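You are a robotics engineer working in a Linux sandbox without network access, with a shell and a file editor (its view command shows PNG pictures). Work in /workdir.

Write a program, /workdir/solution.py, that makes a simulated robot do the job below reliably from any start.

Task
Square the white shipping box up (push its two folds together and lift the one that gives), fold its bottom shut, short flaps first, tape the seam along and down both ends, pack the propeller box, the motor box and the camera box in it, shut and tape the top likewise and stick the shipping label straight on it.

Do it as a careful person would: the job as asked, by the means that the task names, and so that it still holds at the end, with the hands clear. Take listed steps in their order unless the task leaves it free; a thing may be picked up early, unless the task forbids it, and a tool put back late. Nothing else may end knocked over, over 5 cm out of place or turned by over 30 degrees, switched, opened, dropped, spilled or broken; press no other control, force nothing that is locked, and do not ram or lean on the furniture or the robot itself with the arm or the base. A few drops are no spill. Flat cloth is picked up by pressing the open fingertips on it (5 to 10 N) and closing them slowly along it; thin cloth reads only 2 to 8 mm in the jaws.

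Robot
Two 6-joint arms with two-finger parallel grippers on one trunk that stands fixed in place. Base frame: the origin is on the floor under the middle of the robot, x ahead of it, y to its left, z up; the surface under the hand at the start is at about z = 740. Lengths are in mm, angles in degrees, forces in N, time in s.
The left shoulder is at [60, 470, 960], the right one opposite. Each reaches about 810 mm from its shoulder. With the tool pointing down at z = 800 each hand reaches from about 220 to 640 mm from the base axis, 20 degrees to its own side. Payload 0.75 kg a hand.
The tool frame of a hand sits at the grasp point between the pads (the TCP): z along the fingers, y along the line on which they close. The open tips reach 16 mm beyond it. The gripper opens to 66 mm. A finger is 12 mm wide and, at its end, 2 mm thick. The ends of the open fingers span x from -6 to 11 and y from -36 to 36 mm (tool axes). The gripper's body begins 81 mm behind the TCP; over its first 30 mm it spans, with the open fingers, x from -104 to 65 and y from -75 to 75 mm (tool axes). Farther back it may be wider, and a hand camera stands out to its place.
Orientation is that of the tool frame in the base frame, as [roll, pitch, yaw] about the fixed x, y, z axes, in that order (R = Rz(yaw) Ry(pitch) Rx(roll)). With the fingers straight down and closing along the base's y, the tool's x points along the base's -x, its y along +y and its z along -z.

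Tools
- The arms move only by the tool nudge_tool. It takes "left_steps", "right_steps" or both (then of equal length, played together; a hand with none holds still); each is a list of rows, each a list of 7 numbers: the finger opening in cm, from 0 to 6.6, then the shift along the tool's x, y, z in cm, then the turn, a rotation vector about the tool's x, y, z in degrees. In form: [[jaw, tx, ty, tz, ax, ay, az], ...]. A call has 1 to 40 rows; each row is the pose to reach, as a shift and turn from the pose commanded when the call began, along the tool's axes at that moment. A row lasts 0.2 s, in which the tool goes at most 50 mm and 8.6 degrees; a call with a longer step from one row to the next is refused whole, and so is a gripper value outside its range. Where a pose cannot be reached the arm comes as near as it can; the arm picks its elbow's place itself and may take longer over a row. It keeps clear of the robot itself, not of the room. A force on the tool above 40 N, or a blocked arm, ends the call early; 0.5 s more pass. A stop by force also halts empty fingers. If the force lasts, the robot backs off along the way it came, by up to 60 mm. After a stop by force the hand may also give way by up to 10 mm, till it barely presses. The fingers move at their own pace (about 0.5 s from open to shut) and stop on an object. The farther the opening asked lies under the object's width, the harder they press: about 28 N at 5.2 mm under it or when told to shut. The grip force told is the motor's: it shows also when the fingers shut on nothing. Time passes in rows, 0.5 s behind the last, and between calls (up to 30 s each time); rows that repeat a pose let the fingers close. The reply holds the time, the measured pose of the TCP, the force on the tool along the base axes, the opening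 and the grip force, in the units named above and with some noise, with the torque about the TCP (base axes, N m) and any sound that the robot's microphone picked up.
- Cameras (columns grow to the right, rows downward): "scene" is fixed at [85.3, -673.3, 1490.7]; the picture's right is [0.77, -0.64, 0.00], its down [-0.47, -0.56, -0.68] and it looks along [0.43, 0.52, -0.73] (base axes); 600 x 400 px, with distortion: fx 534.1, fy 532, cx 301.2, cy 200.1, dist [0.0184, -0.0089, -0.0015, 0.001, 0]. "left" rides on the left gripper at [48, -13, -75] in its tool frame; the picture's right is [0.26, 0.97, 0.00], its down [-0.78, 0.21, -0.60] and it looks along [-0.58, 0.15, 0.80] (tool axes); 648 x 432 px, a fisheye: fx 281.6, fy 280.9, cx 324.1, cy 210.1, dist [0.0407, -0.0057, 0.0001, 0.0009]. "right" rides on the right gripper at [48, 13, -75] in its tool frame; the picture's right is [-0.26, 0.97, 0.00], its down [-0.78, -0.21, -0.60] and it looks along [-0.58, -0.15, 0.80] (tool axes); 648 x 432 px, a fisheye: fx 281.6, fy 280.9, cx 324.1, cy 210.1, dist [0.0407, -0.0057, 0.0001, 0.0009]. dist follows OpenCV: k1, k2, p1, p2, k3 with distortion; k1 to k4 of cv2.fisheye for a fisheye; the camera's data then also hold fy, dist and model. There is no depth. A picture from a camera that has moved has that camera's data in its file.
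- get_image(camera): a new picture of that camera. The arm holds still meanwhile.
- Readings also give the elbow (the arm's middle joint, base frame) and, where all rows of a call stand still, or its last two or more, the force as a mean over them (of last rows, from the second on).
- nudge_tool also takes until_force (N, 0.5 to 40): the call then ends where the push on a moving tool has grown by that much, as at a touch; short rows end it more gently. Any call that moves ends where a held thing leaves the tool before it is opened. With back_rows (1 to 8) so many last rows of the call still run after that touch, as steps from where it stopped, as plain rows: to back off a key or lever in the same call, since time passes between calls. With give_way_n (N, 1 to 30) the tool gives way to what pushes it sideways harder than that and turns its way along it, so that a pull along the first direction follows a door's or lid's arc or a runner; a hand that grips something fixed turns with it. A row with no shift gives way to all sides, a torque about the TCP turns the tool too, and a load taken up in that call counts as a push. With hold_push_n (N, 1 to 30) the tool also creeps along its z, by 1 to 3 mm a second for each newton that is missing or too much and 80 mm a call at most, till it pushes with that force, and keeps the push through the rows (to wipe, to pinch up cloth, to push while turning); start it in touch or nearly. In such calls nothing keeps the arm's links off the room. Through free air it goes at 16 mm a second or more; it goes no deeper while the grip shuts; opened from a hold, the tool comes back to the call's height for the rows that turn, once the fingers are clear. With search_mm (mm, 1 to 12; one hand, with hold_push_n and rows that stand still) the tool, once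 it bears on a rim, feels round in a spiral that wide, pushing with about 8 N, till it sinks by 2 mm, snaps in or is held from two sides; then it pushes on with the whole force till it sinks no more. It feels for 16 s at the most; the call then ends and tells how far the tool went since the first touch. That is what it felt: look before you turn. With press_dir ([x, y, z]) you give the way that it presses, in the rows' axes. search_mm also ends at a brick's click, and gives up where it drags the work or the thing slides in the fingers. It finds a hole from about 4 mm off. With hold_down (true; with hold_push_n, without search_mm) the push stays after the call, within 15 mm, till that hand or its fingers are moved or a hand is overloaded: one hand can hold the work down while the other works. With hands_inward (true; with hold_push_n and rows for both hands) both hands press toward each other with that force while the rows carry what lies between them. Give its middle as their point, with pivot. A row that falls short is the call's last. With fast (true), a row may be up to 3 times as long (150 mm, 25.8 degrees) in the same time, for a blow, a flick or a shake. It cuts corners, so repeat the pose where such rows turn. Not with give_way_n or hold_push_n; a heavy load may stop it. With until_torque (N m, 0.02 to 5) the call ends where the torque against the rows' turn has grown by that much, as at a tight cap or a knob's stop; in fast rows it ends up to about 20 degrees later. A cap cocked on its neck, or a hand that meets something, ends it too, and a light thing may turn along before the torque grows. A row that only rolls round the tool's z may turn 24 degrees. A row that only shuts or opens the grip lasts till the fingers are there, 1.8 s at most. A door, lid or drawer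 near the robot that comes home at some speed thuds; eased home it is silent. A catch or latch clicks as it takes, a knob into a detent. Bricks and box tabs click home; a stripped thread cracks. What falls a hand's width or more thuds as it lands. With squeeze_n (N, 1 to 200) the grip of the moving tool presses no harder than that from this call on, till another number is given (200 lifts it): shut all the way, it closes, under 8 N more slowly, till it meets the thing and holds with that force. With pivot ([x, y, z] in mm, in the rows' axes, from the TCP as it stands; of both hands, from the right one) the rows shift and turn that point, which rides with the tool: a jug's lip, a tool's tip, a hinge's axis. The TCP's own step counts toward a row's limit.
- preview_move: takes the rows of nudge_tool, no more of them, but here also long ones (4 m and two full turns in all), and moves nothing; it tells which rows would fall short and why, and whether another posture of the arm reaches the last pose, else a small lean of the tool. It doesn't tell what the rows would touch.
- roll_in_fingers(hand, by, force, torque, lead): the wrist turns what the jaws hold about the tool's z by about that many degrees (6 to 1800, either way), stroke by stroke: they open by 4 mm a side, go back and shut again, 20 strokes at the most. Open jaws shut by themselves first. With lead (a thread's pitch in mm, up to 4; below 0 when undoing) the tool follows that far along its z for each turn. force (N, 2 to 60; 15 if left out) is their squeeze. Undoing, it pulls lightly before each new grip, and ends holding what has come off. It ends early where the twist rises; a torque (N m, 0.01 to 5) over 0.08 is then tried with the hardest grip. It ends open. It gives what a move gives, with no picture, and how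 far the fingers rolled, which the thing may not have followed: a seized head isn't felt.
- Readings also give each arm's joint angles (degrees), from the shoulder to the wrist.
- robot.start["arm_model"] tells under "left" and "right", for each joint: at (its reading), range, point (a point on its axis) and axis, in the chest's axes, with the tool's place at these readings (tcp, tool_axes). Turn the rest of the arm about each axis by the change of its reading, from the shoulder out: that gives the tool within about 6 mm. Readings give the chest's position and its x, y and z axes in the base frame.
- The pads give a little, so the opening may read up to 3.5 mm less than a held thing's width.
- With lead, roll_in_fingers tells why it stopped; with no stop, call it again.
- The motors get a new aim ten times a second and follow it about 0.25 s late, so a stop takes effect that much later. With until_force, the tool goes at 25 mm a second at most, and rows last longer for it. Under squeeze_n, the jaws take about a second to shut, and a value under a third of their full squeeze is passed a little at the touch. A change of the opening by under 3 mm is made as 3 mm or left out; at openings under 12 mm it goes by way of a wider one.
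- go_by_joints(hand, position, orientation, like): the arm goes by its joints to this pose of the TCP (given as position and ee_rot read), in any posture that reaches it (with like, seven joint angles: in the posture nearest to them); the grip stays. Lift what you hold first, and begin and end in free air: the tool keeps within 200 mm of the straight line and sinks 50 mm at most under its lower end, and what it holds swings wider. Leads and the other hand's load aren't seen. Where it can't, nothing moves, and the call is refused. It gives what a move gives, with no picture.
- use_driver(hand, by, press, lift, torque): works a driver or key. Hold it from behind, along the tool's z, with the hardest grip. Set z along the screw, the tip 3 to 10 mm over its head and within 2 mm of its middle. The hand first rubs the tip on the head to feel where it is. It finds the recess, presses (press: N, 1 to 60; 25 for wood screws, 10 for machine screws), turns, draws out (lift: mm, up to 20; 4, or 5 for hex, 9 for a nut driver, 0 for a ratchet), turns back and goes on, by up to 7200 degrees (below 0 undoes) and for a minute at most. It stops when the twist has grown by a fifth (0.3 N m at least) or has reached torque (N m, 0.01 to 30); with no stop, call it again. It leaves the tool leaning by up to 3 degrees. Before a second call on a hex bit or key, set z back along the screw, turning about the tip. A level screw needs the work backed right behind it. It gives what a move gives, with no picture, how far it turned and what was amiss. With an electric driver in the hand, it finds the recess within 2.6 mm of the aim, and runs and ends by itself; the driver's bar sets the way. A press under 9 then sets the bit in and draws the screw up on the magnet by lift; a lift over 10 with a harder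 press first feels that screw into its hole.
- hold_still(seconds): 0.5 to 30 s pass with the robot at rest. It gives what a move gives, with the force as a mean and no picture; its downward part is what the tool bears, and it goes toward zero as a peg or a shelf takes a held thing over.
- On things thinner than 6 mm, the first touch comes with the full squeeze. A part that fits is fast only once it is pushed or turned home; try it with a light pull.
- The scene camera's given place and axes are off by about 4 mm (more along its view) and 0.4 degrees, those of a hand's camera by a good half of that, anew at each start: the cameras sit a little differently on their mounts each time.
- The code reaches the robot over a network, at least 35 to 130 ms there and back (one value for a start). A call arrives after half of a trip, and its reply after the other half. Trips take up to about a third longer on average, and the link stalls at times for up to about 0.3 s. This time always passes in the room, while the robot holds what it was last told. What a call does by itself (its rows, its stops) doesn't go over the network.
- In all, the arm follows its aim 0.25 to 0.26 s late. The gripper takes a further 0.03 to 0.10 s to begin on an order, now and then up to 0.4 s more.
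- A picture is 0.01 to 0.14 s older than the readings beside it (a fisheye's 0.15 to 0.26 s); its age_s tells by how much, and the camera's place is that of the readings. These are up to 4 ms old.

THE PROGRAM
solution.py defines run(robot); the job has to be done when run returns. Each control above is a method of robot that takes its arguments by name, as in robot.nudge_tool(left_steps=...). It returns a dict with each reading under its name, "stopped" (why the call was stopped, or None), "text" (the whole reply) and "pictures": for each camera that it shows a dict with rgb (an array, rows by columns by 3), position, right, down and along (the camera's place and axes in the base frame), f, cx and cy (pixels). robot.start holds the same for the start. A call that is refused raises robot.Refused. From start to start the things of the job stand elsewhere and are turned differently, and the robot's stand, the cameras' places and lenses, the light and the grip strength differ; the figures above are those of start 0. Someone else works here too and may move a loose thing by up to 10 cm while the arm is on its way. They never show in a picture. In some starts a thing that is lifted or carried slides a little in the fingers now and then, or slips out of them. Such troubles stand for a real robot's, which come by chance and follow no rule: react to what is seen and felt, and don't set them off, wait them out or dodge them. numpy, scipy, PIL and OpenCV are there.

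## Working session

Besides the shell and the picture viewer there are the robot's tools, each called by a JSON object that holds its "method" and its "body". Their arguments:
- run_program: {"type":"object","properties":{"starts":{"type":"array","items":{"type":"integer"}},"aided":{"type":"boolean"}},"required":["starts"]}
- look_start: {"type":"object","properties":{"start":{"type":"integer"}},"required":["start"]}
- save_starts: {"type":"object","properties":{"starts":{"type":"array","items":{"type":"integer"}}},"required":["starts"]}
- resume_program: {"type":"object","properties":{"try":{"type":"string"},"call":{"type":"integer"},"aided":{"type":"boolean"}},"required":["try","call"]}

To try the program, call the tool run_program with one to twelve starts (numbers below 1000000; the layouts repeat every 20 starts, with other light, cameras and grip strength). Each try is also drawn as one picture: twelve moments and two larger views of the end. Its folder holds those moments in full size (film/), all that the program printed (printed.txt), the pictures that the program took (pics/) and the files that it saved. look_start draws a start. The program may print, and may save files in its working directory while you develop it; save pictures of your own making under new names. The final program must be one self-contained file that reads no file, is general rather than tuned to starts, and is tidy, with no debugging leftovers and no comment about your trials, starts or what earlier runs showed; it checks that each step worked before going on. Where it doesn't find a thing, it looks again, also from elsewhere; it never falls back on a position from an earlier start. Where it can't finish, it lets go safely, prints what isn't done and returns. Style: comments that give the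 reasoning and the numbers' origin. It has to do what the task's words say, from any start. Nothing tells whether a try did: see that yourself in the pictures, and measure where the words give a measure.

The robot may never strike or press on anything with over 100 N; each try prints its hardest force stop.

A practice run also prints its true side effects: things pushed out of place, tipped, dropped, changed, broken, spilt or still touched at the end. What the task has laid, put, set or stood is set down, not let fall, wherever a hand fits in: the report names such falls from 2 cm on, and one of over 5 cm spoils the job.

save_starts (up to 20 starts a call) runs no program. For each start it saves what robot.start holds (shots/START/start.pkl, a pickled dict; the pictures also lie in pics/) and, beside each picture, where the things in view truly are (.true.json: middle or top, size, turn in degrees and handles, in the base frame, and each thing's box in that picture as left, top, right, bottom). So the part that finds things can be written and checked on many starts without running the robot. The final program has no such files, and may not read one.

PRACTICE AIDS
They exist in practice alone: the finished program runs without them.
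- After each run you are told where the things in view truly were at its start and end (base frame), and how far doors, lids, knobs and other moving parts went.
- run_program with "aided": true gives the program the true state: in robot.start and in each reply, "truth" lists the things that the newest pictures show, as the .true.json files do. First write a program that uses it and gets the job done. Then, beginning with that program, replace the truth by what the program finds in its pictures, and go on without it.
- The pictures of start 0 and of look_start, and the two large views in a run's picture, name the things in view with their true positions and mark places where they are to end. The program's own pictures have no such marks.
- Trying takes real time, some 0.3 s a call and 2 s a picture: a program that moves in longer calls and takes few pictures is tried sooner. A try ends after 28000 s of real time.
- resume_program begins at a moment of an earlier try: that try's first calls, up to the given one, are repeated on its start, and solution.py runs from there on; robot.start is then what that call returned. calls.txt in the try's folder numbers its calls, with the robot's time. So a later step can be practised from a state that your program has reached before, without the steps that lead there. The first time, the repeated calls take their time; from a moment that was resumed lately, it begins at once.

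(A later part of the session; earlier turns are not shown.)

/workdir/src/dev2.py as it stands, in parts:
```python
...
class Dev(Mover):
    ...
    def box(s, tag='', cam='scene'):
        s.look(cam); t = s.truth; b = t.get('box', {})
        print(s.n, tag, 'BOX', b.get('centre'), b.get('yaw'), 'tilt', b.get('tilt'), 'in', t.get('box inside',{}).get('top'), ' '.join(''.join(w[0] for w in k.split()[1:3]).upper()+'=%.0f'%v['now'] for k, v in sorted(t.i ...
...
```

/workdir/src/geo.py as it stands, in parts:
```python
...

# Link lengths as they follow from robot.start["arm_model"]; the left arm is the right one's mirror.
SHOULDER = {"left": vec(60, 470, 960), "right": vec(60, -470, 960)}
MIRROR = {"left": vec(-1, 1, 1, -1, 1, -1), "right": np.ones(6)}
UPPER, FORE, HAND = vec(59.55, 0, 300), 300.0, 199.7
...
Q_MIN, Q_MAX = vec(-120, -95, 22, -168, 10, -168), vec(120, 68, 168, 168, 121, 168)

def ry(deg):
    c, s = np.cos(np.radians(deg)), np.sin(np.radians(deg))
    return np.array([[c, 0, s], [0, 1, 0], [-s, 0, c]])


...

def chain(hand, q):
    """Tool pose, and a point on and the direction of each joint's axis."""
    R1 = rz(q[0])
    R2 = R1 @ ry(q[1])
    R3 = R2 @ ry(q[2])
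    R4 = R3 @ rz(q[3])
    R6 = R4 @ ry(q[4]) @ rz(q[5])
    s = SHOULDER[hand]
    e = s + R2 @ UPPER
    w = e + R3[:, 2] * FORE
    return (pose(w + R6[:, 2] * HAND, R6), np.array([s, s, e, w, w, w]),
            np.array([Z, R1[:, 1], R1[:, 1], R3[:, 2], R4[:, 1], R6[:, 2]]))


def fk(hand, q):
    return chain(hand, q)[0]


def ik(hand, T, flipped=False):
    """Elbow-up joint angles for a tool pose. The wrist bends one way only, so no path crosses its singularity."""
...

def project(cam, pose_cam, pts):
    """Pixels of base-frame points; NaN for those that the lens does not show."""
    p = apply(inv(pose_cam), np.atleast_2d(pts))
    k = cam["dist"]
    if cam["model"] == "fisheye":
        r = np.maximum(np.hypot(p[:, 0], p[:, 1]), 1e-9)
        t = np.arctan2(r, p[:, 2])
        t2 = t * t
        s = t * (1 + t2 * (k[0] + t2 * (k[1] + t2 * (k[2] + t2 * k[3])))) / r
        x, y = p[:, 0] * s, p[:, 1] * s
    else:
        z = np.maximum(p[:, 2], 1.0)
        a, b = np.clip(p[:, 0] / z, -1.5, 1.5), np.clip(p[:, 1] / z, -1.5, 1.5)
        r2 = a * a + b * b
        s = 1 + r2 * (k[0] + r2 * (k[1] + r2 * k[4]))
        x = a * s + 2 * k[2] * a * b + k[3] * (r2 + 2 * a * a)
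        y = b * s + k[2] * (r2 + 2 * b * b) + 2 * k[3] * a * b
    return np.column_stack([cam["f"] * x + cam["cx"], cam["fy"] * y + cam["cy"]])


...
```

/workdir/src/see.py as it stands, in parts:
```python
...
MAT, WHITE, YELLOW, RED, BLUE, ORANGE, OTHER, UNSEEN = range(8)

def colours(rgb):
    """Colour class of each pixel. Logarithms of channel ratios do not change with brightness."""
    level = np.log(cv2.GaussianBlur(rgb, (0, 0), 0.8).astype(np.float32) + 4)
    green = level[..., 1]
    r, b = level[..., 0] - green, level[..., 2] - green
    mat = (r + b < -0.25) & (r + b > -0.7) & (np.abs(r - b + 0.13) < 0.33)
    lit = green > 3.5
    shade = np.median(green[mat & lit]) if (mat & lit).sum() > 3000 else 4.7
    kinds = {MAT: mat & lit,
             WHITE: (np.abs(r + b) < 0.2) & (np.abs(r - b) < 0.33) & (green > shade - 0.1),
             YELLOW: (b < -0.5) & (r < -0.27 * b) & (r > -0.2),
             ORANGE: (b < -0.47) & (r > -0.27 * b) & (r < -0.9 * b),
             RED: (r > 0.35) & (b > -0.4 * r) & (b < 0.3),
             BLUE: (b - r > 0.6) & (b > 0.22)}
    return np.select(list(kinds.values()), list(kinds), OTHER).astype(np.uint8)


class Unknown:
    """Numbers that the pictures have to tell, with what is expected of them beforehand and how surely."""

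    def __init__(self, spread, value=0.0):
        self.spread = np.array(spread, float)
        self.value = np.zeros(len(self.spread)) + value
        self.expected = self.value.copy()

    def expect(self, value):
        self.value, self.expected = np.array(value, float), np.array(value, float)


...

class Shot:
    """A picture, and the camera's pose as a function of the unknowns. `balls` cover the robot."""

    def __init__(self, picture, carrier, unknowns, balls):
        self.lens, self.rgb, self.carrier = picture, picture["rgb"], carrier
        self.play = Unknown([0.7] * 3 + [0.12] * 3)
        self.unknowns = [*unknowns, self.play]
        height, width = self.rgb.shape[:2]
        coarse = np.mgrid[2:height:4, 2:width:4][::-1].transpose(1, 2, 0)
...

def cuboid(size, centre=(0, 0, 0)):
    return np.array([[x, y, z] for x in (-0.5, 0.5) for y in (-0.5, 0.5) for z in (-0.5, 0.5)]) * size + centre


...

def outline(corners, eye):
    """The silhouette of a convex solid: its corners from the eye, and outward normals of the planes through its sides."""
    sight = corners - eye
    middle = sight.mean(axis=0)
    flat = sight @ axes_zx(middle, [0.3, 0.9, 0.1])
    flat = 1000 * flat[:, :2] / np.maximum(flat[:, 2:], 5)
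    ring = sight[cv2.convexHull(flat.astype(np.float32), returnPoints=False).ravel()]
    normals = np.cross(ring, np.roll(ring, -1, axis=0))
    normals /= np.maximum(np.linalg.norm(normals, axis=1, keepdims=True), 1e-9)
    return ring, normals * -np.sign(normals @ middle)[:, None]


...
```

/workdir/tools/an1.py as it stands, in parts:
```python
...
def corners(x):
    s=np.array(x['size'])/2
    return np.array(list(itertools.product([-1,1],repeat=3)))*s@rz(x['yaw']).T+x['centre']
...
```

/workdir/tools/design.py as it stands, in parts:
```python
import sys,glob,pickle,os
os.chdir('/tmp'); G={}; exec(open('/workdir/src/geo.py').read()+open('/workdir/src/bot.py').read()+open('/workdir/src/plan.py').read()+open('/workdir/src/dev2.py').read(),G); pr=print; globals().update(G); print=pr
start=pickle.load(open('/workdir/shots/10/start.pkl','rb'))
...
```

```bash
cd /workdir; mkdir -p final; python3 - <<'E'
g=open('src/geo.py').read()
head='''"""Squares up the flat shipping box, shuts and tapes its bottom, packs it, shuts and tapes its top and labels it.

Lengths are in mm, angles in degrees, forces in N. Poses are 4 x 4 matrices in the base frame.
"""
import copy
import itertools

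import cv2
import numpy as np
from scipy.spatial.transform import Rotation

X, Y, Z = np.eye(3)
HANDS = ("left", "right")
TABLE = 740.0


class Hindered(Exception):
    """A motion could not be made as planned. The step looks again and has another try."""


class GiveUp(Exception):
    """A step cannot be done."""


class Unknown:
    """Numbers that the pictures have to tell, with what is expected of them beforehand and how surely."""

    def __init__(self, spread, value=0.0):
        self.spread = np.array(spread, float)
        self.expect(value)

    def expect(self, value):
        self.value = np.zeros(len(self.spread)) + value
        self.expected = self.value.copy()


# ---------------------------------------------------------------------------------------------------------------
# Geometry


def vec(*v):
    return np.array(v, float)


def unit(v):
    v = np.asarray(v, float)
    return v / np.linalg.norm(v)


def sin(deg):
    return np.sin(np.radians(deg))


def cos(deg):
    return np.cos(np.radians(deg))


def rx(deg):
    c, s = cos(deg), sin(deg)
    return np.array([[1, 0, 0], [0, c, -s], [0, s, c]])


def ry(deg):
    c, s = cos(deg), sin(deg)
    return np.array([[c, 0, s], [0, 1, 0], [-s, 0, c]])


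def rz(deg):
    c, s = cos(deg), sin(deg)
    return np.array([[c, -s, 0], [s, c, 0], [0, 0, 1]])


def rotv(v):
    """Rotation matrix of a rotation vector."""
    return cv2.Rodrigues(np.radians(np.asarray(v, float)))[0]


def logr(R):
    return Rotation.from_matrix(R).as_rotvec(degrees=True)


def pose(p=(0, 0, 0), R=None):
    T = np.eye(4)
    T[:3, 3] = p
    if R is not None:
        T[:3, :3] = R
    return T


def nudged(v):
    """The pose of a shift and a rotation vector."""
    return pose(v[:3], rotv(v[3:6]))


def shifted(T, d):
    return pose(T[:3, 3] + np.asarray(d, float), T[:3, :3])


def inv(T):
    return pose(-T[:3, :3].T @ T[:3, 3], T[:3, :3].T)


def apply(T, points):
    return np.asarray(points, float) @ T[:3, :3].T + T[:3, 3]


def axes_zx(z, x):
    """Axes with that z and with x as near to `x` as can be."""
    z = unit(z)
    x = unit(np.asarray(x, float) - z * np.dot(x, z))
    return np.array([x, [z[1] * x[2] - z[2] * x[1], z[2] * x[0] - z[0] * x[2], z[0] * x[1] - z[1] * x[0]], z]).T


def blend(A, B, s):
    return pose(A[:3, 3] + s * (B[:3, 3] - A[:3, 3]), A[:3, :3] @ rotv(s * logr(A[:3, :3].T @ B[:3, :3])))


def gap(A, B):
    """Distance and angle between two poses."""
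    cosine = (np.sum(A[:3, :3] * B[:3, :3]) - 1) / 2
    return np.linalg.norm(A[:3, 3] - B[:3, 3]), np.degrees(np.arccos(np.clip(cosine, -1, 1)))


def wrap(angle, period=360.0):
    return (angle + period / 2) % period - period / 2


def heading(v):
    return np.degrees(np.arctan2(v[1], v[0]))


def lean(azimuth, angle):
    """The direction that points down, swung by `angle` toward `azimuth`."""
    return rz(azimuth) @ vec(sin(angle), 0, -cos(angle))


def tip_at(point, z, x, across=3.5):
    """Tool pose with the fingers' end at `point`. That end spans x from -2 to 9; `across` picks the place on it."""
    R = axes_zx(z, x)
    return pose(np.asarray(point, float) - R @ [across, 0, 16], R)


# ---------------------------------------------------------------------------------------------------------------
# The arms

'''
i=g.index('# Link lengths');j=g.index('def ry(deg)');k=g.index('def chain');l=g.index('def project')
open('final/1geo.py','w').write(head+g[i:j]+g[k:l].rstrip()+'\n')
s=open('src/see.py').read()
a=s.index('class Unknown');b=s.index('class Shot')
s=s[:a]+s[b:]
c=s.index('def colours')
s=s[:c]+g[l:].rstrip()+'\n\n\n'+s[c:]
a=s.index('def cuboid');b=s.index('def outline')
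s=s[:a]+s[b:]
open('final/4see.py','w').write(s)
E
cat > final/2bot.py <<'E'


# A joint comes to rest short of its command: by its friction in the way it last turned, and by what its soft
# drive yields to a torque. Both were measured on the arms (degrees; degrees per N m).
FRICTION = vec(0.15, 0.5, 0.42, 0.19, 0.26, 0.2)
FRICTION_PER_NM = vec(0, 0.088, 0, 0, 0, 0)
YIELD_PER_NM = vec(0.3, 0.205, 0.085, 0.54, 0.25, 1.1)
OPEN = 66.0


def joint_torques(points, axes, at, force, last=5):
    """Torques (N m) that a force at a point puts on the joints up to `last`."""
    torques = np.einsum("ij,ij->i", np.cross(at - points, force), axes) / 1000
    torques[last + 1:] = 0
    return torques


class Arm:
    """One arm. `q` are its joints as read; poses are true ones, corrected by the errors that the pictures showed."""

    def __init__(self, hand):
        self.hand = hand
        # Zero errors of the six joints, then the shift and the tilt of the arm's foot (it dips a little forward).
        self.errors = Unknown([1, 1, 1, 3, 3, 3, 4, 4, 3, 0.3, 0.3], [0] * 9 + [0.1, 0.4])
        self.q = self.told = self.opening = self.cmd = self.goal = self.held = None
        self.way, self.trim, self.push = np.zeros(6), np.zeros(6), np.zeros(3)
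        self.jaw = OPEN

    def read(self, reply):
        h = self.hand
        self.told = pose(reply[h + "_position"], Rotation.from_euler("xyz", reply[h + "_ee_rot"], degrees=True).as_matrix())
        self.q = ik(h, self.told, flipped=reply[h + "_joint angles"][5] < 0)
        self.opening = reply[h + "_finger_gap"]

    def foot(self):
        errors, shoulder = self.errors.value, SHOULDER[self.hand]
        R = rotv([errors[9], errors[10], 0])
        return pose(shoulder + errors[6:9] - R @ shoulder, R)

    def pose_at(self, q):
        return self.foot() @ fk(self.hand, q + self.errors.value[:6])

    def joints_at(self, T):
        return ik(self.hand, inv(self.foot()) @ T) - self.errors.value[:6]

    @property
    def pose(self):
        return self.pose_at(self.q)

    def command(self, q, before, push):
        """The pose to command so that the joints come from `before` to q and press with `push` there."""
        self.way = np.where(np.abs(q - before) > 0.03, np.sign(q - before), self.way)
        T, points, axes = chain(self.hand, q)
        weights = [((points[1] + points[2]) / 2, 0.8, 1), ((points[2] + points[3]) / 2, 0.7, 2), (apply(T, [-12, 0, -110]), 0.9, 5)]
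        tip = apply(T, [3.5, 0, 16])
        if self.held:
            weights.append((apply(T @ self.held.in_hand, self.held.middle), self.held.mass, 5))
            tip = apply(T @ self.held.in_hand, self.held.tip)
        torque = sum(joint_torques(points, axes, at, -9.81 * kg * Z, last) for at, kg, last in weights)
        torque -= joint_torques(points, axes, tip, push)
        friction = FRICTION + FRICTION_PER_NM * np.abs(torque)
        return fk(self.hand, q + self.way * friction - YIELD_PER_NM * torque + self.trim)


def subdivide(starts, paths, step, turn):
    """Cuts the hands' paths alike into pieces of at most `step` mm and `turn` degrees."""
    before, rows = dict(starts), {h: [] for h in paths}
    for k in range(len(next(iter(paths.values())))):
        n = max(int(np.ceil(max(np.array(gap(before[h], paths[h][k])) / [step, turn]) - 1e-3)) for h in paths) or 1
        for h in paths:
            rows[h] += [blend(before[h], paths[h][k], (i + 1) / n) for i in range(n)]
            before[h] = paths[h][k]
    return rows


def as_lists(poses):
    return {h: p if isinstance(p, list) else [p] for h, p in poses.items()}


class Bot:
    """Moves the soft arms to true poses, and presses with them by commanding what the wanted force will bend them."""

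    def __init__(self, robot):
        self.robot = robot
        self.arms = {h: Arm(h) for h in HANDS}
        self.read(robot.start)

    def read(self, reply):
        self.reply = reply
        for arm in self.arms.values():
            arm.read(reply)

    def take_over(self, *hands):
        """Rows count from the commanded pose, which no reading tells: command one that holds the arm where it is."""
        for h in hands:
            arm = self.arms[h]
            arm.way, arm.trim = np.zeros(6), np.zeros(6)
            arm.cmd = arm.command(arm.q, arm.q, arm.push)
            try:
                self.read(self.robot.go_by_joints(
                    hand=h, position=arm.cmd[:3, 3].tolist(), like=np.insert(arm.q * MIRROR[h], 2, 0).tolist(),
                    orientation=Rotation.from_matrix(arm.cmd[:3, :3]).as_euler("xyz", degrees=True).tolist()))
            except self.robot.Refused:
                arm.cmd = arm.told
            arm.goal = arm.pose

    def send(self, commands, wait):
        """Plays commanded poses and then `wait` rows at rest. Gives the reason if the robot stopped on the way."""
        rows = subdivide({h: self.arms[h].cmd for h in commands}, commands, 49, 8.5)
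        rows = {h: r + r[-1:] * wait for h, r in rows.items()}
        for first in range(0, len(next(iter(rows.values()))), 40):
            steps = {}
            for h in rows:
                arm, part = self.arms[h], rows[h][first:first + 40]
                shifts = [inv(arm.cmd) @ T for T in part]
                steps[h + "_steps"] = [[arm.jaw / 10, *(D[:3, 3] / 10).tolist(), *logr(D[:3, :3]).tolist()] for D in shifts]
                arm.cmd = part[-1]
            self.read(self.robot.nudge_tool(**steps))
            stopped = self.reply["stopped"]
            if stopped:
                self.take_over(*rows)
                return stopped
        return None

    def follow(self, joint_rows, push=None, wait=1):
        """Takes the arms through rows of joint angles; `push` is reached within the first three rows.

        The force is reckoned from the motors, and friction alone can trip its stop: then the rest goes at half speed.
        """
        for _ in range(3):
            commands = {}
            for h, rows in joint_rows.items():
                arm, wanted = self.arms[h], np.asarray((push or {}).get(h, np.zeros(3)), float)
                before, commands[h] = arm.q, []
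                for k, q in enumerate(rows):
                    share = min(1.0, (k + 1) / min(3, len(rows)))
                    commands[h].append(arm.command(q, before, arm.push + share * (wanted - arm.push)))
                    before = np.where(np.abs(q - before) > 0.03, q, before)
                arm.goal, arm.push = arm.pose_at(rows[-1]), wanted
            stopped = self.send(commands, wait)
            for arm in self.arms.values():
                if arm.held and arm.opening < arm.held.width - 8:
                    raise Hindered(f"the {arm.held.name} has left the fingers")
            if not stopped:
                return
            if "left the tool" in stopped:
                break
            k = np.argmin(sum(np.abs(np.array(rows) - self.arms[h].q).sum(axis=1) for h, rows in joint_rows.items()))
            rest = {h: [self.arms[h].q] + rows[k:] for h, rows in joint_rows.items()}
            joint_rows = {h: [q for a, b in zip(rows, rows[1:]) for q in ((a + b) / 2, b)] for h, rows in rest.items()}
        raise Hindered(stopped)

    def move(self, step=25, turn=6, push=None, wait=1, **poses):
        """Moves the hands on straight lines through one pose each, or through lists of as many poses."""
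        rows = subdivide({h: self.arms[h].goal for h in poses}, as_lists(poses), step, turn)
        self.follow({h: [self.arms[h].joints_at(T) for T in rows[h]] for h in rows}, push, wait)

    def settle(self, *hands, tolerance=1.0):
        """In free air: trims the commands until the hands are where they were sent. Straight moves keep the trim."""
        for _ in range(5):
            commands = {}
            for h in hands:
                arm = self.arms[h]
                far, turned = gap(arm.pose, arm.goal)
                if far > tolerance or turned > 0.7 * tolerance:
                    q = arm.joints_at(arm.goal)
                    short = q - arm.q
                    arm.trim = np.clip(arm.trim + np.where(short * arm.way > 0, 0.9, 0.4) * short * (np.abs(short) > 0.03), -2, 2)
                    commands[h] = [arm.command(q, arm.q, arm.push)]
            if not commands:
                return
            if self.send(commands, wait=0):
                raise Hindered("a hand met something")

    def jaws(self, **openings):
        """Sets the openings that the jaws take with the next move."""
        for h, opening in openings.items():
            self.arms[h].jaw = opening

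    def grip(self, **openings):
        """Opens or shuts the jaws with the hands still. Card that gives way can stop the call; then it is repeated."""
        self.jaws(**openings)
        for _ in range(2):
            if not self.send({h: [self.arms[h].cmd] for h in openings}, wait=2):
                return
E
cat > final/3plan.py <<'E'


# ---------------------------------------------------------------------------------------------------------------
# Keeping clear. Things are blocks, the arms and what they hold are balls (x, y, z, radius).


def block(centre, size, R=None):
    return pose(centre, R), np.asarray(size, float) / 2


def moved(T, balls):
    return np.column_stack([apply(T, balls[:, :3]), balls[:, 3]])


def fill(blocks):
    """Balls that fill the blocks."""
    balls = []
    for T, half in blocks:
        r = half.min()
        spots = [np.linspace(r - h, h - r, int(np.ceil((h - r) / max(r, 19))) + 1) for h in half]
        balls += [[*apply(T, p), 1.15 * r] for p in itertools.product(*spots)]
    return np.array(balls)


class Space:
    def __init__(self, blocks):
        back = np.array([inv(T)[:3] for T, _ in blocks])
        self.axes, self.origins = back[:, :, :3].reshape(-1, 3), back[:, :, 3].reshape(-1, 1)
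        self.halves = np.array([half for _, half in blocks]).reshape(-1, 1)

    def gap(self, balls):
        """Least distance of the balls from the blocks; below zero where they overlap."""
        out = (np.abs(self.axes @ balls[:, :3].T + self.origins) - self.halves).reshape(-1, 3, len(balls))
        distance = np.sqrt((np.maximum(out, 0) ** 2).sum(axis=1)) + np.minimum(out.max(axis=1), 0)
        return (distance - balls[:, 3]).min()


# The robot's plate, which overhangs the table, and the mast on it; and the feet of the arms.
BODY = Space([block([-115, 0, 783], [600, 1400, 100]), block([-260, 0, 1300], [150, 200, 1000])])
FEET = Space([block(SHOULDER[h] - 50 * Z, [150, 150, 200]) for h in HANDS])
# Other work lies beyond both ends of the mat; it is low.
NEIGHBOURS = [block([500, 900, TABLE], [1000, 980, 80]), block([500, -1200, TABLE], [1000, 900, 80])]
# In tool axes: the jaws' rail, their motor, the camera, the counterweight on the other side, the wrist; one finger.
HAND_BALLS = np.array([(0, y, -89, 24) for y in range(-56, 57, 28)] + [
    (-13, 0, -122, 35), (55, 13, -82, 18), (55, -13, -82, 18), (-50, 0, -120, 25), (-97, -22, -118, 30),
    (-97, 22, -118, 30), (-5, 0, -165, 38), (0, 0, -205, 38)], float)
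FINGER_BALLS = np.array([(3, 2, 11, 5), (2, 5, -2, 9), (1, 9, -22, 16), (0, 13, -48, 25)], float)
LINK_RADIUS, LINK_BALLS, REACH = 36.0, 11, 603.0


def arm_balls(hand, q, opening, load=None):
    """Balls on upper arm and forearm, then on the hand's body, then on the fingers and on the load (in tool axes)."""
    T, points, _ = chain(hand, q)
    along = np.linspace(0, 1, 7)[:, None]
    links = np.vstack([points[1] + along[2:] * (points[2] - points[1]), points[2] + along[1:] * (points[3] - points[2])])
    finger = FINGER_BALLS + [0, opening / 2, 0, 0]
    local = np.vstack([HAND_BALLS, finger, finger * [1, -1, 1, 1]] + ([] if load is None else [load]))
    return np.vstack([np.column_stack([links, np.full(LINK_BALLS, LINK_RADIUS)]), moved(T, local)])


def true_balls(arm, q, opening, load=None):
    return moved(arm.foot(), arm_balls(arm.hand, q + arm.errors.value[:6], opening, load))


def apart(ours, theirs):
    return (np.linalg.norm(ours[:, None, :3] - theirs[:, :3], axis=2) - ours[:, 3:] - theirs[:, 3]).min()


def body_gap(arm, q, opening, balls):
    """The robot keeps clear of its body by its readings, so that has to hold both as read and in truth."""
    true = min(BODY.gap(balls), FEET.gap(balls[LINK_BALLS:]))
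    return min(true, BODY.gap(arm_balls(arm.hand, q, opening))) if true < 50 else true


class Cramped(Exception):
    """A rehearsed action has too little room."""


class Rehearsal:
    """Takes the same orders as the Mover but moves nothing: it finds the least room (mm) that an action would have."""

    def __init__(self, mover, without, need):
        self.arms, self.need, self.room = mover.arms, need, np.inf
        self.space = mover.space(without)
        self.jaw, self.load = {h: OPEN for h in HANDS}, {h: mover.load(h) for h in HANDS}
        self.at, self.balls, self.swept = {}, {}, []

    def limit(self, room):
        self.room = min(self.room, room)
        if self.room <= self.need:
            raise Cramped

    def visit(self, poses):
        for h, T in poses.items():
            arm = self.arms[h]
            q = arm.joints_at(T)
            stretch = REACH - np.linalg.norm(T[:3, 3] - HAND * T[:3, 2] - SHOULDER[h])
            # A degree of a joint's range counts as 3 mm; the elbow's lower end is taken care of by the stretch.
            self.limit(min(stretch, 3 * (Q_MAX - q).min(), 3 * np.delete(q - Q_MIN, 2).min()))
            balls = true_balls(arm, q, self.jaw[h], self.load[h])
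            body = balls[:LINK_BALLS + len(HAND_BALLS)]
            # The balls stand out beyond the parts by some 5 mm, and fingers and load may well touch the table.
            self.limit(5 + min(self.space.gap(balls), body_gap(arm, q, self.jaw[h], balls), (body[:, 2] - body[:, 3]).min() - TABLE + 10))
            self.at[h], self.balls[h] = T, balls
            self.swept.append(balls)
        if len(self.balls) == 2:
            self.limit(10 + apart(*self.balls.values()))

    def move(self, step=None, turn=None, push=None, wait=None, **poses):
        paths = as_lists(poses)
        count = len(next(iter(paths.values())))
        for k in range(count):
            now = {h: path[k] for h, path in paths.items()}
            if k == count - 1 or any(h not in self.at or max(np.array(gap(self.at[h], T)) / [25, 15]) > 1 for h, T in now.items()):
                self.visit(now)

    def travel(self, **poses):
        self.visit(poses)

    def arrive(self, thing, **poses):
        self.visit(poses)

    def jaws(self, **openings):
        self.jaw.update(openings)

    grip = jaws

    def hold(self, hand, thing):
        self.load[hand] = moved(inv(self.at[hand]) @ thing.frame(), fill(thing.own_blocks))

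    def release(self, hand):
        self.load[hand] = None

    def sweep(self, balls):
        self.limit(min(self.space.gap(balls), BODY.gap(balls)))
        self.swept.append(balls)

    def settle(self, *hands, tolerance=None):
        pass


class Mover(Bot):
    """Adds free travel that keeps clear of the things, of the robot's body and of the other arm."""

    def __init__(self, robot):
        super().__init__(robot)
        self.things, self.unseen = [], []
        self.chance = np.random.default_rng(0)

    def space(self, without=()):
        names = [thing.name for thing in without]
        return Space(NEIGHBOURS + self.unseen + [b for t in self.things if t.name not in names and not t.holder for b in t.blocks()])

    def load(self, hand):
        held = self.arms[hand].held
        return moved(held.in_hand, fill(held.own_blocks)) if held else None

    def balls(self, hand):
        arm = self.arms[hand]
        return true_balls(arm, arm.q, arm.opening, self.load(hand))

    def hold(self, hand, thing):
        arm = self.arms[hand]
        if arm.opening < thing.width - 8:
            raise Hindered(f"the fingers missed the {thing.name}")
        thing.taken_by(arm)

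    def release(self, hand):
        self.arms[hand].held.set_free()

    def sweep(self, balls):
        """Tells a rehearsal what room the box takes as both hands carry it."""

    def rehearse(self, action, *arguments, without=(), need=-np.inf):
        rehearsal = Rehearsal(self, without, need)
        try:
            action(rehearsal, *arguments)
        except Cramped:
            pass
        return rehearsal

    def route(self, hand, goal, margin=22.0):
        """Waypoints in joint space. Near its ends a route need be no clearer than the ends are."""
        arm, space, load = self.arms[hand], self.space(), self.load(hand)
        start, opening, theirs = arm.q, max(arm.opening, arm.jaw), self.balls(HANDS[hand == "left"])
        weights = vec(1, 1, 0.8, 0.35, 0.4, 0.25)

        def length(dq):
            return np.abs(dq * weights).sum(axis=-1)

        def gaps(q):
            balls = true_balls(arm, q, opening, load)
            return vec(space.gap(balls), (balls[:, 2] - balls[:, 3]).min() - TABLE, body_gap(arm, q, opening, balls), apart(balls, theirs) - 12)

        ends = [(q, gaps(q) - 1.5) for q in (start, goal)]

        def free(a, b):
            n = int(length(b - a) / 2) + 1
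            for k in sorted(range(1, n + 1), key=lambda k: k * 0.618 % 1):
                q = a + (b - a) * k / n
                if (gaps(q) < np.minimum(margin, np.min([there + 1.2 * length(q - end) for end, there in ends], axis=0))).any():
                    return False
            return True

        if free(start, goal):
            return [start, goal]
        # Two trees grow toward each other from both ends (RRT-Connect); then the path is cut short.
        low = np.maximum(np.minimum(start, goal) - vec(30, 45, 45, 40, 40, 25), Q_MIN)
        high = np.minimum(np.maximum(start, goal) + vec(30, 15, 45, 40, 40, 25), Q_MAX)
        trees = [[[start]], [[goal]]]
        for count in range(3000):
            grow, meet = trees[count % 2], trees[1 - count % 2]
            sample = self.chance.uniform(low, high)
            near = grow[length(np.array([branch[-1] for branch in grow]) - sample).argmin()]
            new = near[-1] + min(1, self.chance.uniform(3, 40) / length(near[-1] - sample)) * (sample - near[-1])
            if not free(near[-1], new):
                continue
            grow.append(near + [new])
            mate = meet[length(np.array([branch[-1] for branch in meet]) - new).argmin()]
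            if free(new, mate[-1]):
                path = (grow[-1] + mate[::-1])[::-1 if count % 2 else 1]
                for _ in range(30):
                    i, j = sorted(self.chance.choice(len(path) - 1, 2, replace=False))
                    a, b = (path[k] + self.chance.uniform() * (path[k + 1] - path[k]) for k in (i, j))
                    if free(a, b):
                        path = path[:i + 1] + [a, b] + path[j + 1:]
                return path
        raise Hindered(f"no free way for the {hand} arm")

    def travel(self, **poses):
        """Takes the hands to these poses, first the one that the other would not stand in the way of."""
        goals = {h: self.arms[h].joints_at(T) for h, T in poses.items()}
        order = sorted(poses, key=lambda h: -apart(true_balls(self.arms[h], goals[h], OPEN, self.load(h)), self.balls(HANDS[h == "left"])))
        for h in order:
            arm, path = self.arms[h], self.route(h, goals[h])
            fine = [a + (b - a) * s for a, b in zip(path, path[1:]) for s in np.linspace(0, 1, int(2 * np.abs(b - a).max()) + 2)[1:]]
            step, turn = (25, 5) if arm.held else (40, 7.5)
            rows = [arm.q]
            for q, after in zip(fine, fine[1:]):
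                far, turned = gap(fk(h, rows[-1]), fk(h, after))
                if far > step or turned > turn or np.abs(after - rows[-1]).max() > 9:
                    rows.append(q)
            arm.trim = np.zeros(6)
            self.follow({h: rows[1:] + [goals[h]]})
E
cat > final/5things.py <<'E'


# ---------------------------------------------------------------------------------------------------------------
# The things of the job. Their sizes were measured in the pictures.


def cuboid(size, centre=(0, 0, 0)):
    return np.array(list(itertools.product((-0.5, 0.5), repeat=3))) * size + centre


class Thing:
    """A rigid thing, on the table (`where` holds x, y and its turn) or in a hand (`slip` is how it has slid there).

    `shapes` are its coloured solids, `own_blocks` the room that it takes, `levels` the heights and colours by which it is
    sought, within `region` and `turns`.
    """

    mass, middle, tip, width = 0.05, np.zeros(3), np.zeros(3), 0.0

    def __init__(self, name):
        self.name, self.holder, self.in_hand, self.met = name, None, None, 0.0
        # Jaws fix a thing along their own y; it slides across that and turns about it.
        self.where, self.slip = Unknown([60, 60, 30]), Unknown([6, 1.5, 6, 2, 8, 2])

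    @property
    def unknowns(self):
        return [self.slip if self.holder else self.where]

    def frame(self):
        if self.holder:
            return self.holder.pose @ nudged(self.slip.value) @ self.in_hand
        x, y, turn = self.where.value[:3]
        return pose([x, y, self.height], rz(turn))

    def frames(self):
        return [self.frame()] * len(self.shapes)

    def solids(self):
        return [(apply(T, corners), colour) for T, (corners, colour) in zip(self.frames(), self.shapes)]

    def blocks(self):
        return [(self.frame() @ T, half) for T, half in self.own_blocks]

    def at(self, *where):
        """A copy that stands elsewhere, for planning."""
        other = copy.copy(self)
        other.holder, other.where = None, Unknown(self.where.spread, [*where, *self.where.value[len(where):]])
        return other

    def taken_by(self, arm):
        self.in_hand = inv(arm.pose) @ self.frame()
        self.slip.expect(0)
        self.holder, arm.held = arm, self

    def set_free(self):
        T = self.frame()
        self.where.expect([*T[:2, 3], heading(T[:, 0])])
        self.holder.held = self.holder = None


class Ware(Thing):
    """One of the three small boxes."""

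    region, turns = ((160, 700), (-250, 450)), np.arange(-90, 90, 5)

    def __init__(self, name, size, colour):
        super().__init__(name)
        self.size, self.width, self.height = vec(*size), size[1], TABLE + size[2] / 2
        self.shapes, self.own_blocks = [(cuboid(size), colour)], [block([0, 0, 0], size)]
        self.levels = [(TABLE + size[2] - 8, colour)]


class Gun(Thing):
    """The tape gun as it lies: x from the handle to the head, z across the roll. Its tip is the roller's axis."""

    mass, middle, tip, width = 0.45, vec(22, -3, 0), vec(137.5, -52, 0), 21.0
    height, levels = TABLE + 29, [(TABLE + 50, ORANGE), (TABLE + 40, BLUE)]
    region, turns = ((250, 680), (-750, -300)), np.arange(-45, 61, 4)
    shapes = [(np.array([rz(a) @ [54, 0, z] for a in range(0, 360, 15) for z in (-24, 24)]) + [35, 7, 0], ORANGE),
              (np.vstack([cuboid(size, [-89, -17, 0]) for size in ([127, 21, 26], [123, 11, 36])]), BLUE)]
    own_blocks = [block([35, 7, 0], [108, 56, 56], rz(a)) for a in (0, 60, 120)] + [
        block([-89, -17, 0], [127, 22, 36]), block([113, -35, 0], [85, 28, 56], rz(-35)), block([-25, 0, -26], [50, 50, 6])]


class Label(Thing):
    """The label on its feeder: x points from its free end, which overhangs by 24 mm, to the end that sticks."""

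    mass, height, levels = 0.0, TABLE + 75, [(TABLE + 75, WHITE)]
    region, turns = ((330, 750), (-80, 360)), np.arange(-60, 61, 4)
    shapes, own_blocks = [(cuboid([114, 76, 0.2]), WHITE)], [block([0, 0, 0], [114, 76, 4])]


class Feeder(Thing):
    height, shapes, own_blocks = TABLE + 37.5, [], [block([26, 0, 0], [118, 120, 75])]


class Leaflet(Thing):
    """It stands like a roof, with the ridge along y."""

    height, levels = TABLE, [(TABLE + 5, WHITE), (TABLE + 60, WHITE)]
    region, turns = ((560, 920), (-420, 60)), np.arange(-30, 31, 3)
    shapes = [(np.array([[x, y, z] for y in (-210, 210) for x, z in ((-96.5, 0), (96.5, 0), (0, 265))]), WHITE)]
    own_blocks = [block([side * 43.5, 0, 131], [10, 420, 282], ry(-side * 20)) for side in (1, -1)]


LONG, SHORT, CARD, FLAP = 220.0, 150.0, 3.5, 75.0    # inside
LONG_HINGE, SHORT_HINGE = 50.5, 46.5                 # from the walls' middle: the short flaps fold under the long ones
HINGES = (SHORT_HINGE, SHORT_HINGE, LONG_HINGE, LONG_HINGE)


class Box(Thing):
    """The shipping box. Its y runs along the long walls, its z along the tube, toward the flaps that are worked on.

    `where` also holds the corner angle (0 flat, 90 square), `flaps` the angles (0 upright, 90 shut) of those flaps at
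    +y, -y, +x and -x. It lies on the long wall at -x, stands on its open top flaps, or stands on its shut bottom.
    """

    region, turns = ((200, 600), (-330, 60)), np.arange(-45, 46, 3)
    shapes = [(part, WHITE) for length, hinge in zip((SHORT, SHORT, LONG, LONG), HINGES) for part in (
        cuboid([CARD, length, 2 * hinge], [CARD / 2, 0, 0]), *[cuboid([CARD, length - 6, FLAP], [0, 0, FLAP / 2])] * 2)]

    def __init__(self):
        super().__init__("shipping box")
        self.where, self.flaps = Unknown([60, 60, 30, 10], [0, 0, 0, 2]), Unknown([3] * 4)
        self.stance = "lying"

    @property
    def unknowns(self):
        return [self.where] if self.stance == "lying" else [self.where, self.flaps]

    @property
    def height(self):
        return TABLE + {"lying": CARD, "on flaps": LONG_HINGE + FLAP, "on bottom": LONG_HINGE + CARD / 2}[self.stance]

    @property
    def levels(self):
        return [(self.height + dz, WHITE) for dz in ((3 + SHORT / 2 * sin(self.corner - 2),) if self.stance == "lying" else (-40, 40))]

    @property
    def corner(self):
        return self.where.value[3]

    def ground(self):
        """On the table, under the middle of the tube or, while it lies, of the wall that it lies on."""
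        x, y, turn = self.where.value[:3]
        return pose([x, y, TABLE], rz(turn))

    def frame(self):
        T = shifted(self.ground(), (self.height - TABLE) * Z)
        return T @ pose(R=ry(-90)) @ pose(rz(self.corner) @ (-SHORT / 2 * Y)) if self.stance == "lying" else T

    def rim(self):
        """Level with the hinges of the long flaps; shut, these lie with half their thickness above it."""
        return self.frame() @ pose(LONG_HINGE * Z)

    def frames(self):
        middle, across = self.frame(), rz(self.corner) @ -Y
        walls = [pose(LONG / 2 * Y, rz(self.corner)), pose(-LONG / 2 * Y, rz(self.corner + 180)),
                 pose(SHORT / 2 * across), pose(-SHORT / 2 * across, rz(180))]
        below = rx(180) @ ry(-90 * (self.stance == "on bottom"))
        return [middle @ wall @ part for wall, hinge, angle in zip(walls, HINGES, self.flaps.value) for part in (
            np.eye(4), pose([CARD / 2, 0, hinge], ry(-angle)), pose([CARD / 2, 0, -hinge], below))]

    def blocks(self):
        return [(T @ pose(corners.mean(axis=0)), np.ptp(corners, axis=0) / 2) for T, (corners, _) in zip(self.frames(), self.shapes)]

    def balls(self):
        return np.vstack([moved(T, balls) for T, balls in zip(self.frames(), PANEL_BALLS)])

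    def at(self, *where, stance=None, flaps=None):
        other = super().at(*where)
        other.stance = stance or self.stance
        other.flaps = Unknown(self.flaps.spread, self.flaps.value if flaps is None else flaps)
        return other


PANEL_BALLS = [fill([block(corners.mean(axis=0), np.ptp(corners, axis=0))]) for corners, _ in Box.shapes]
E
```

```text
(no output)
```

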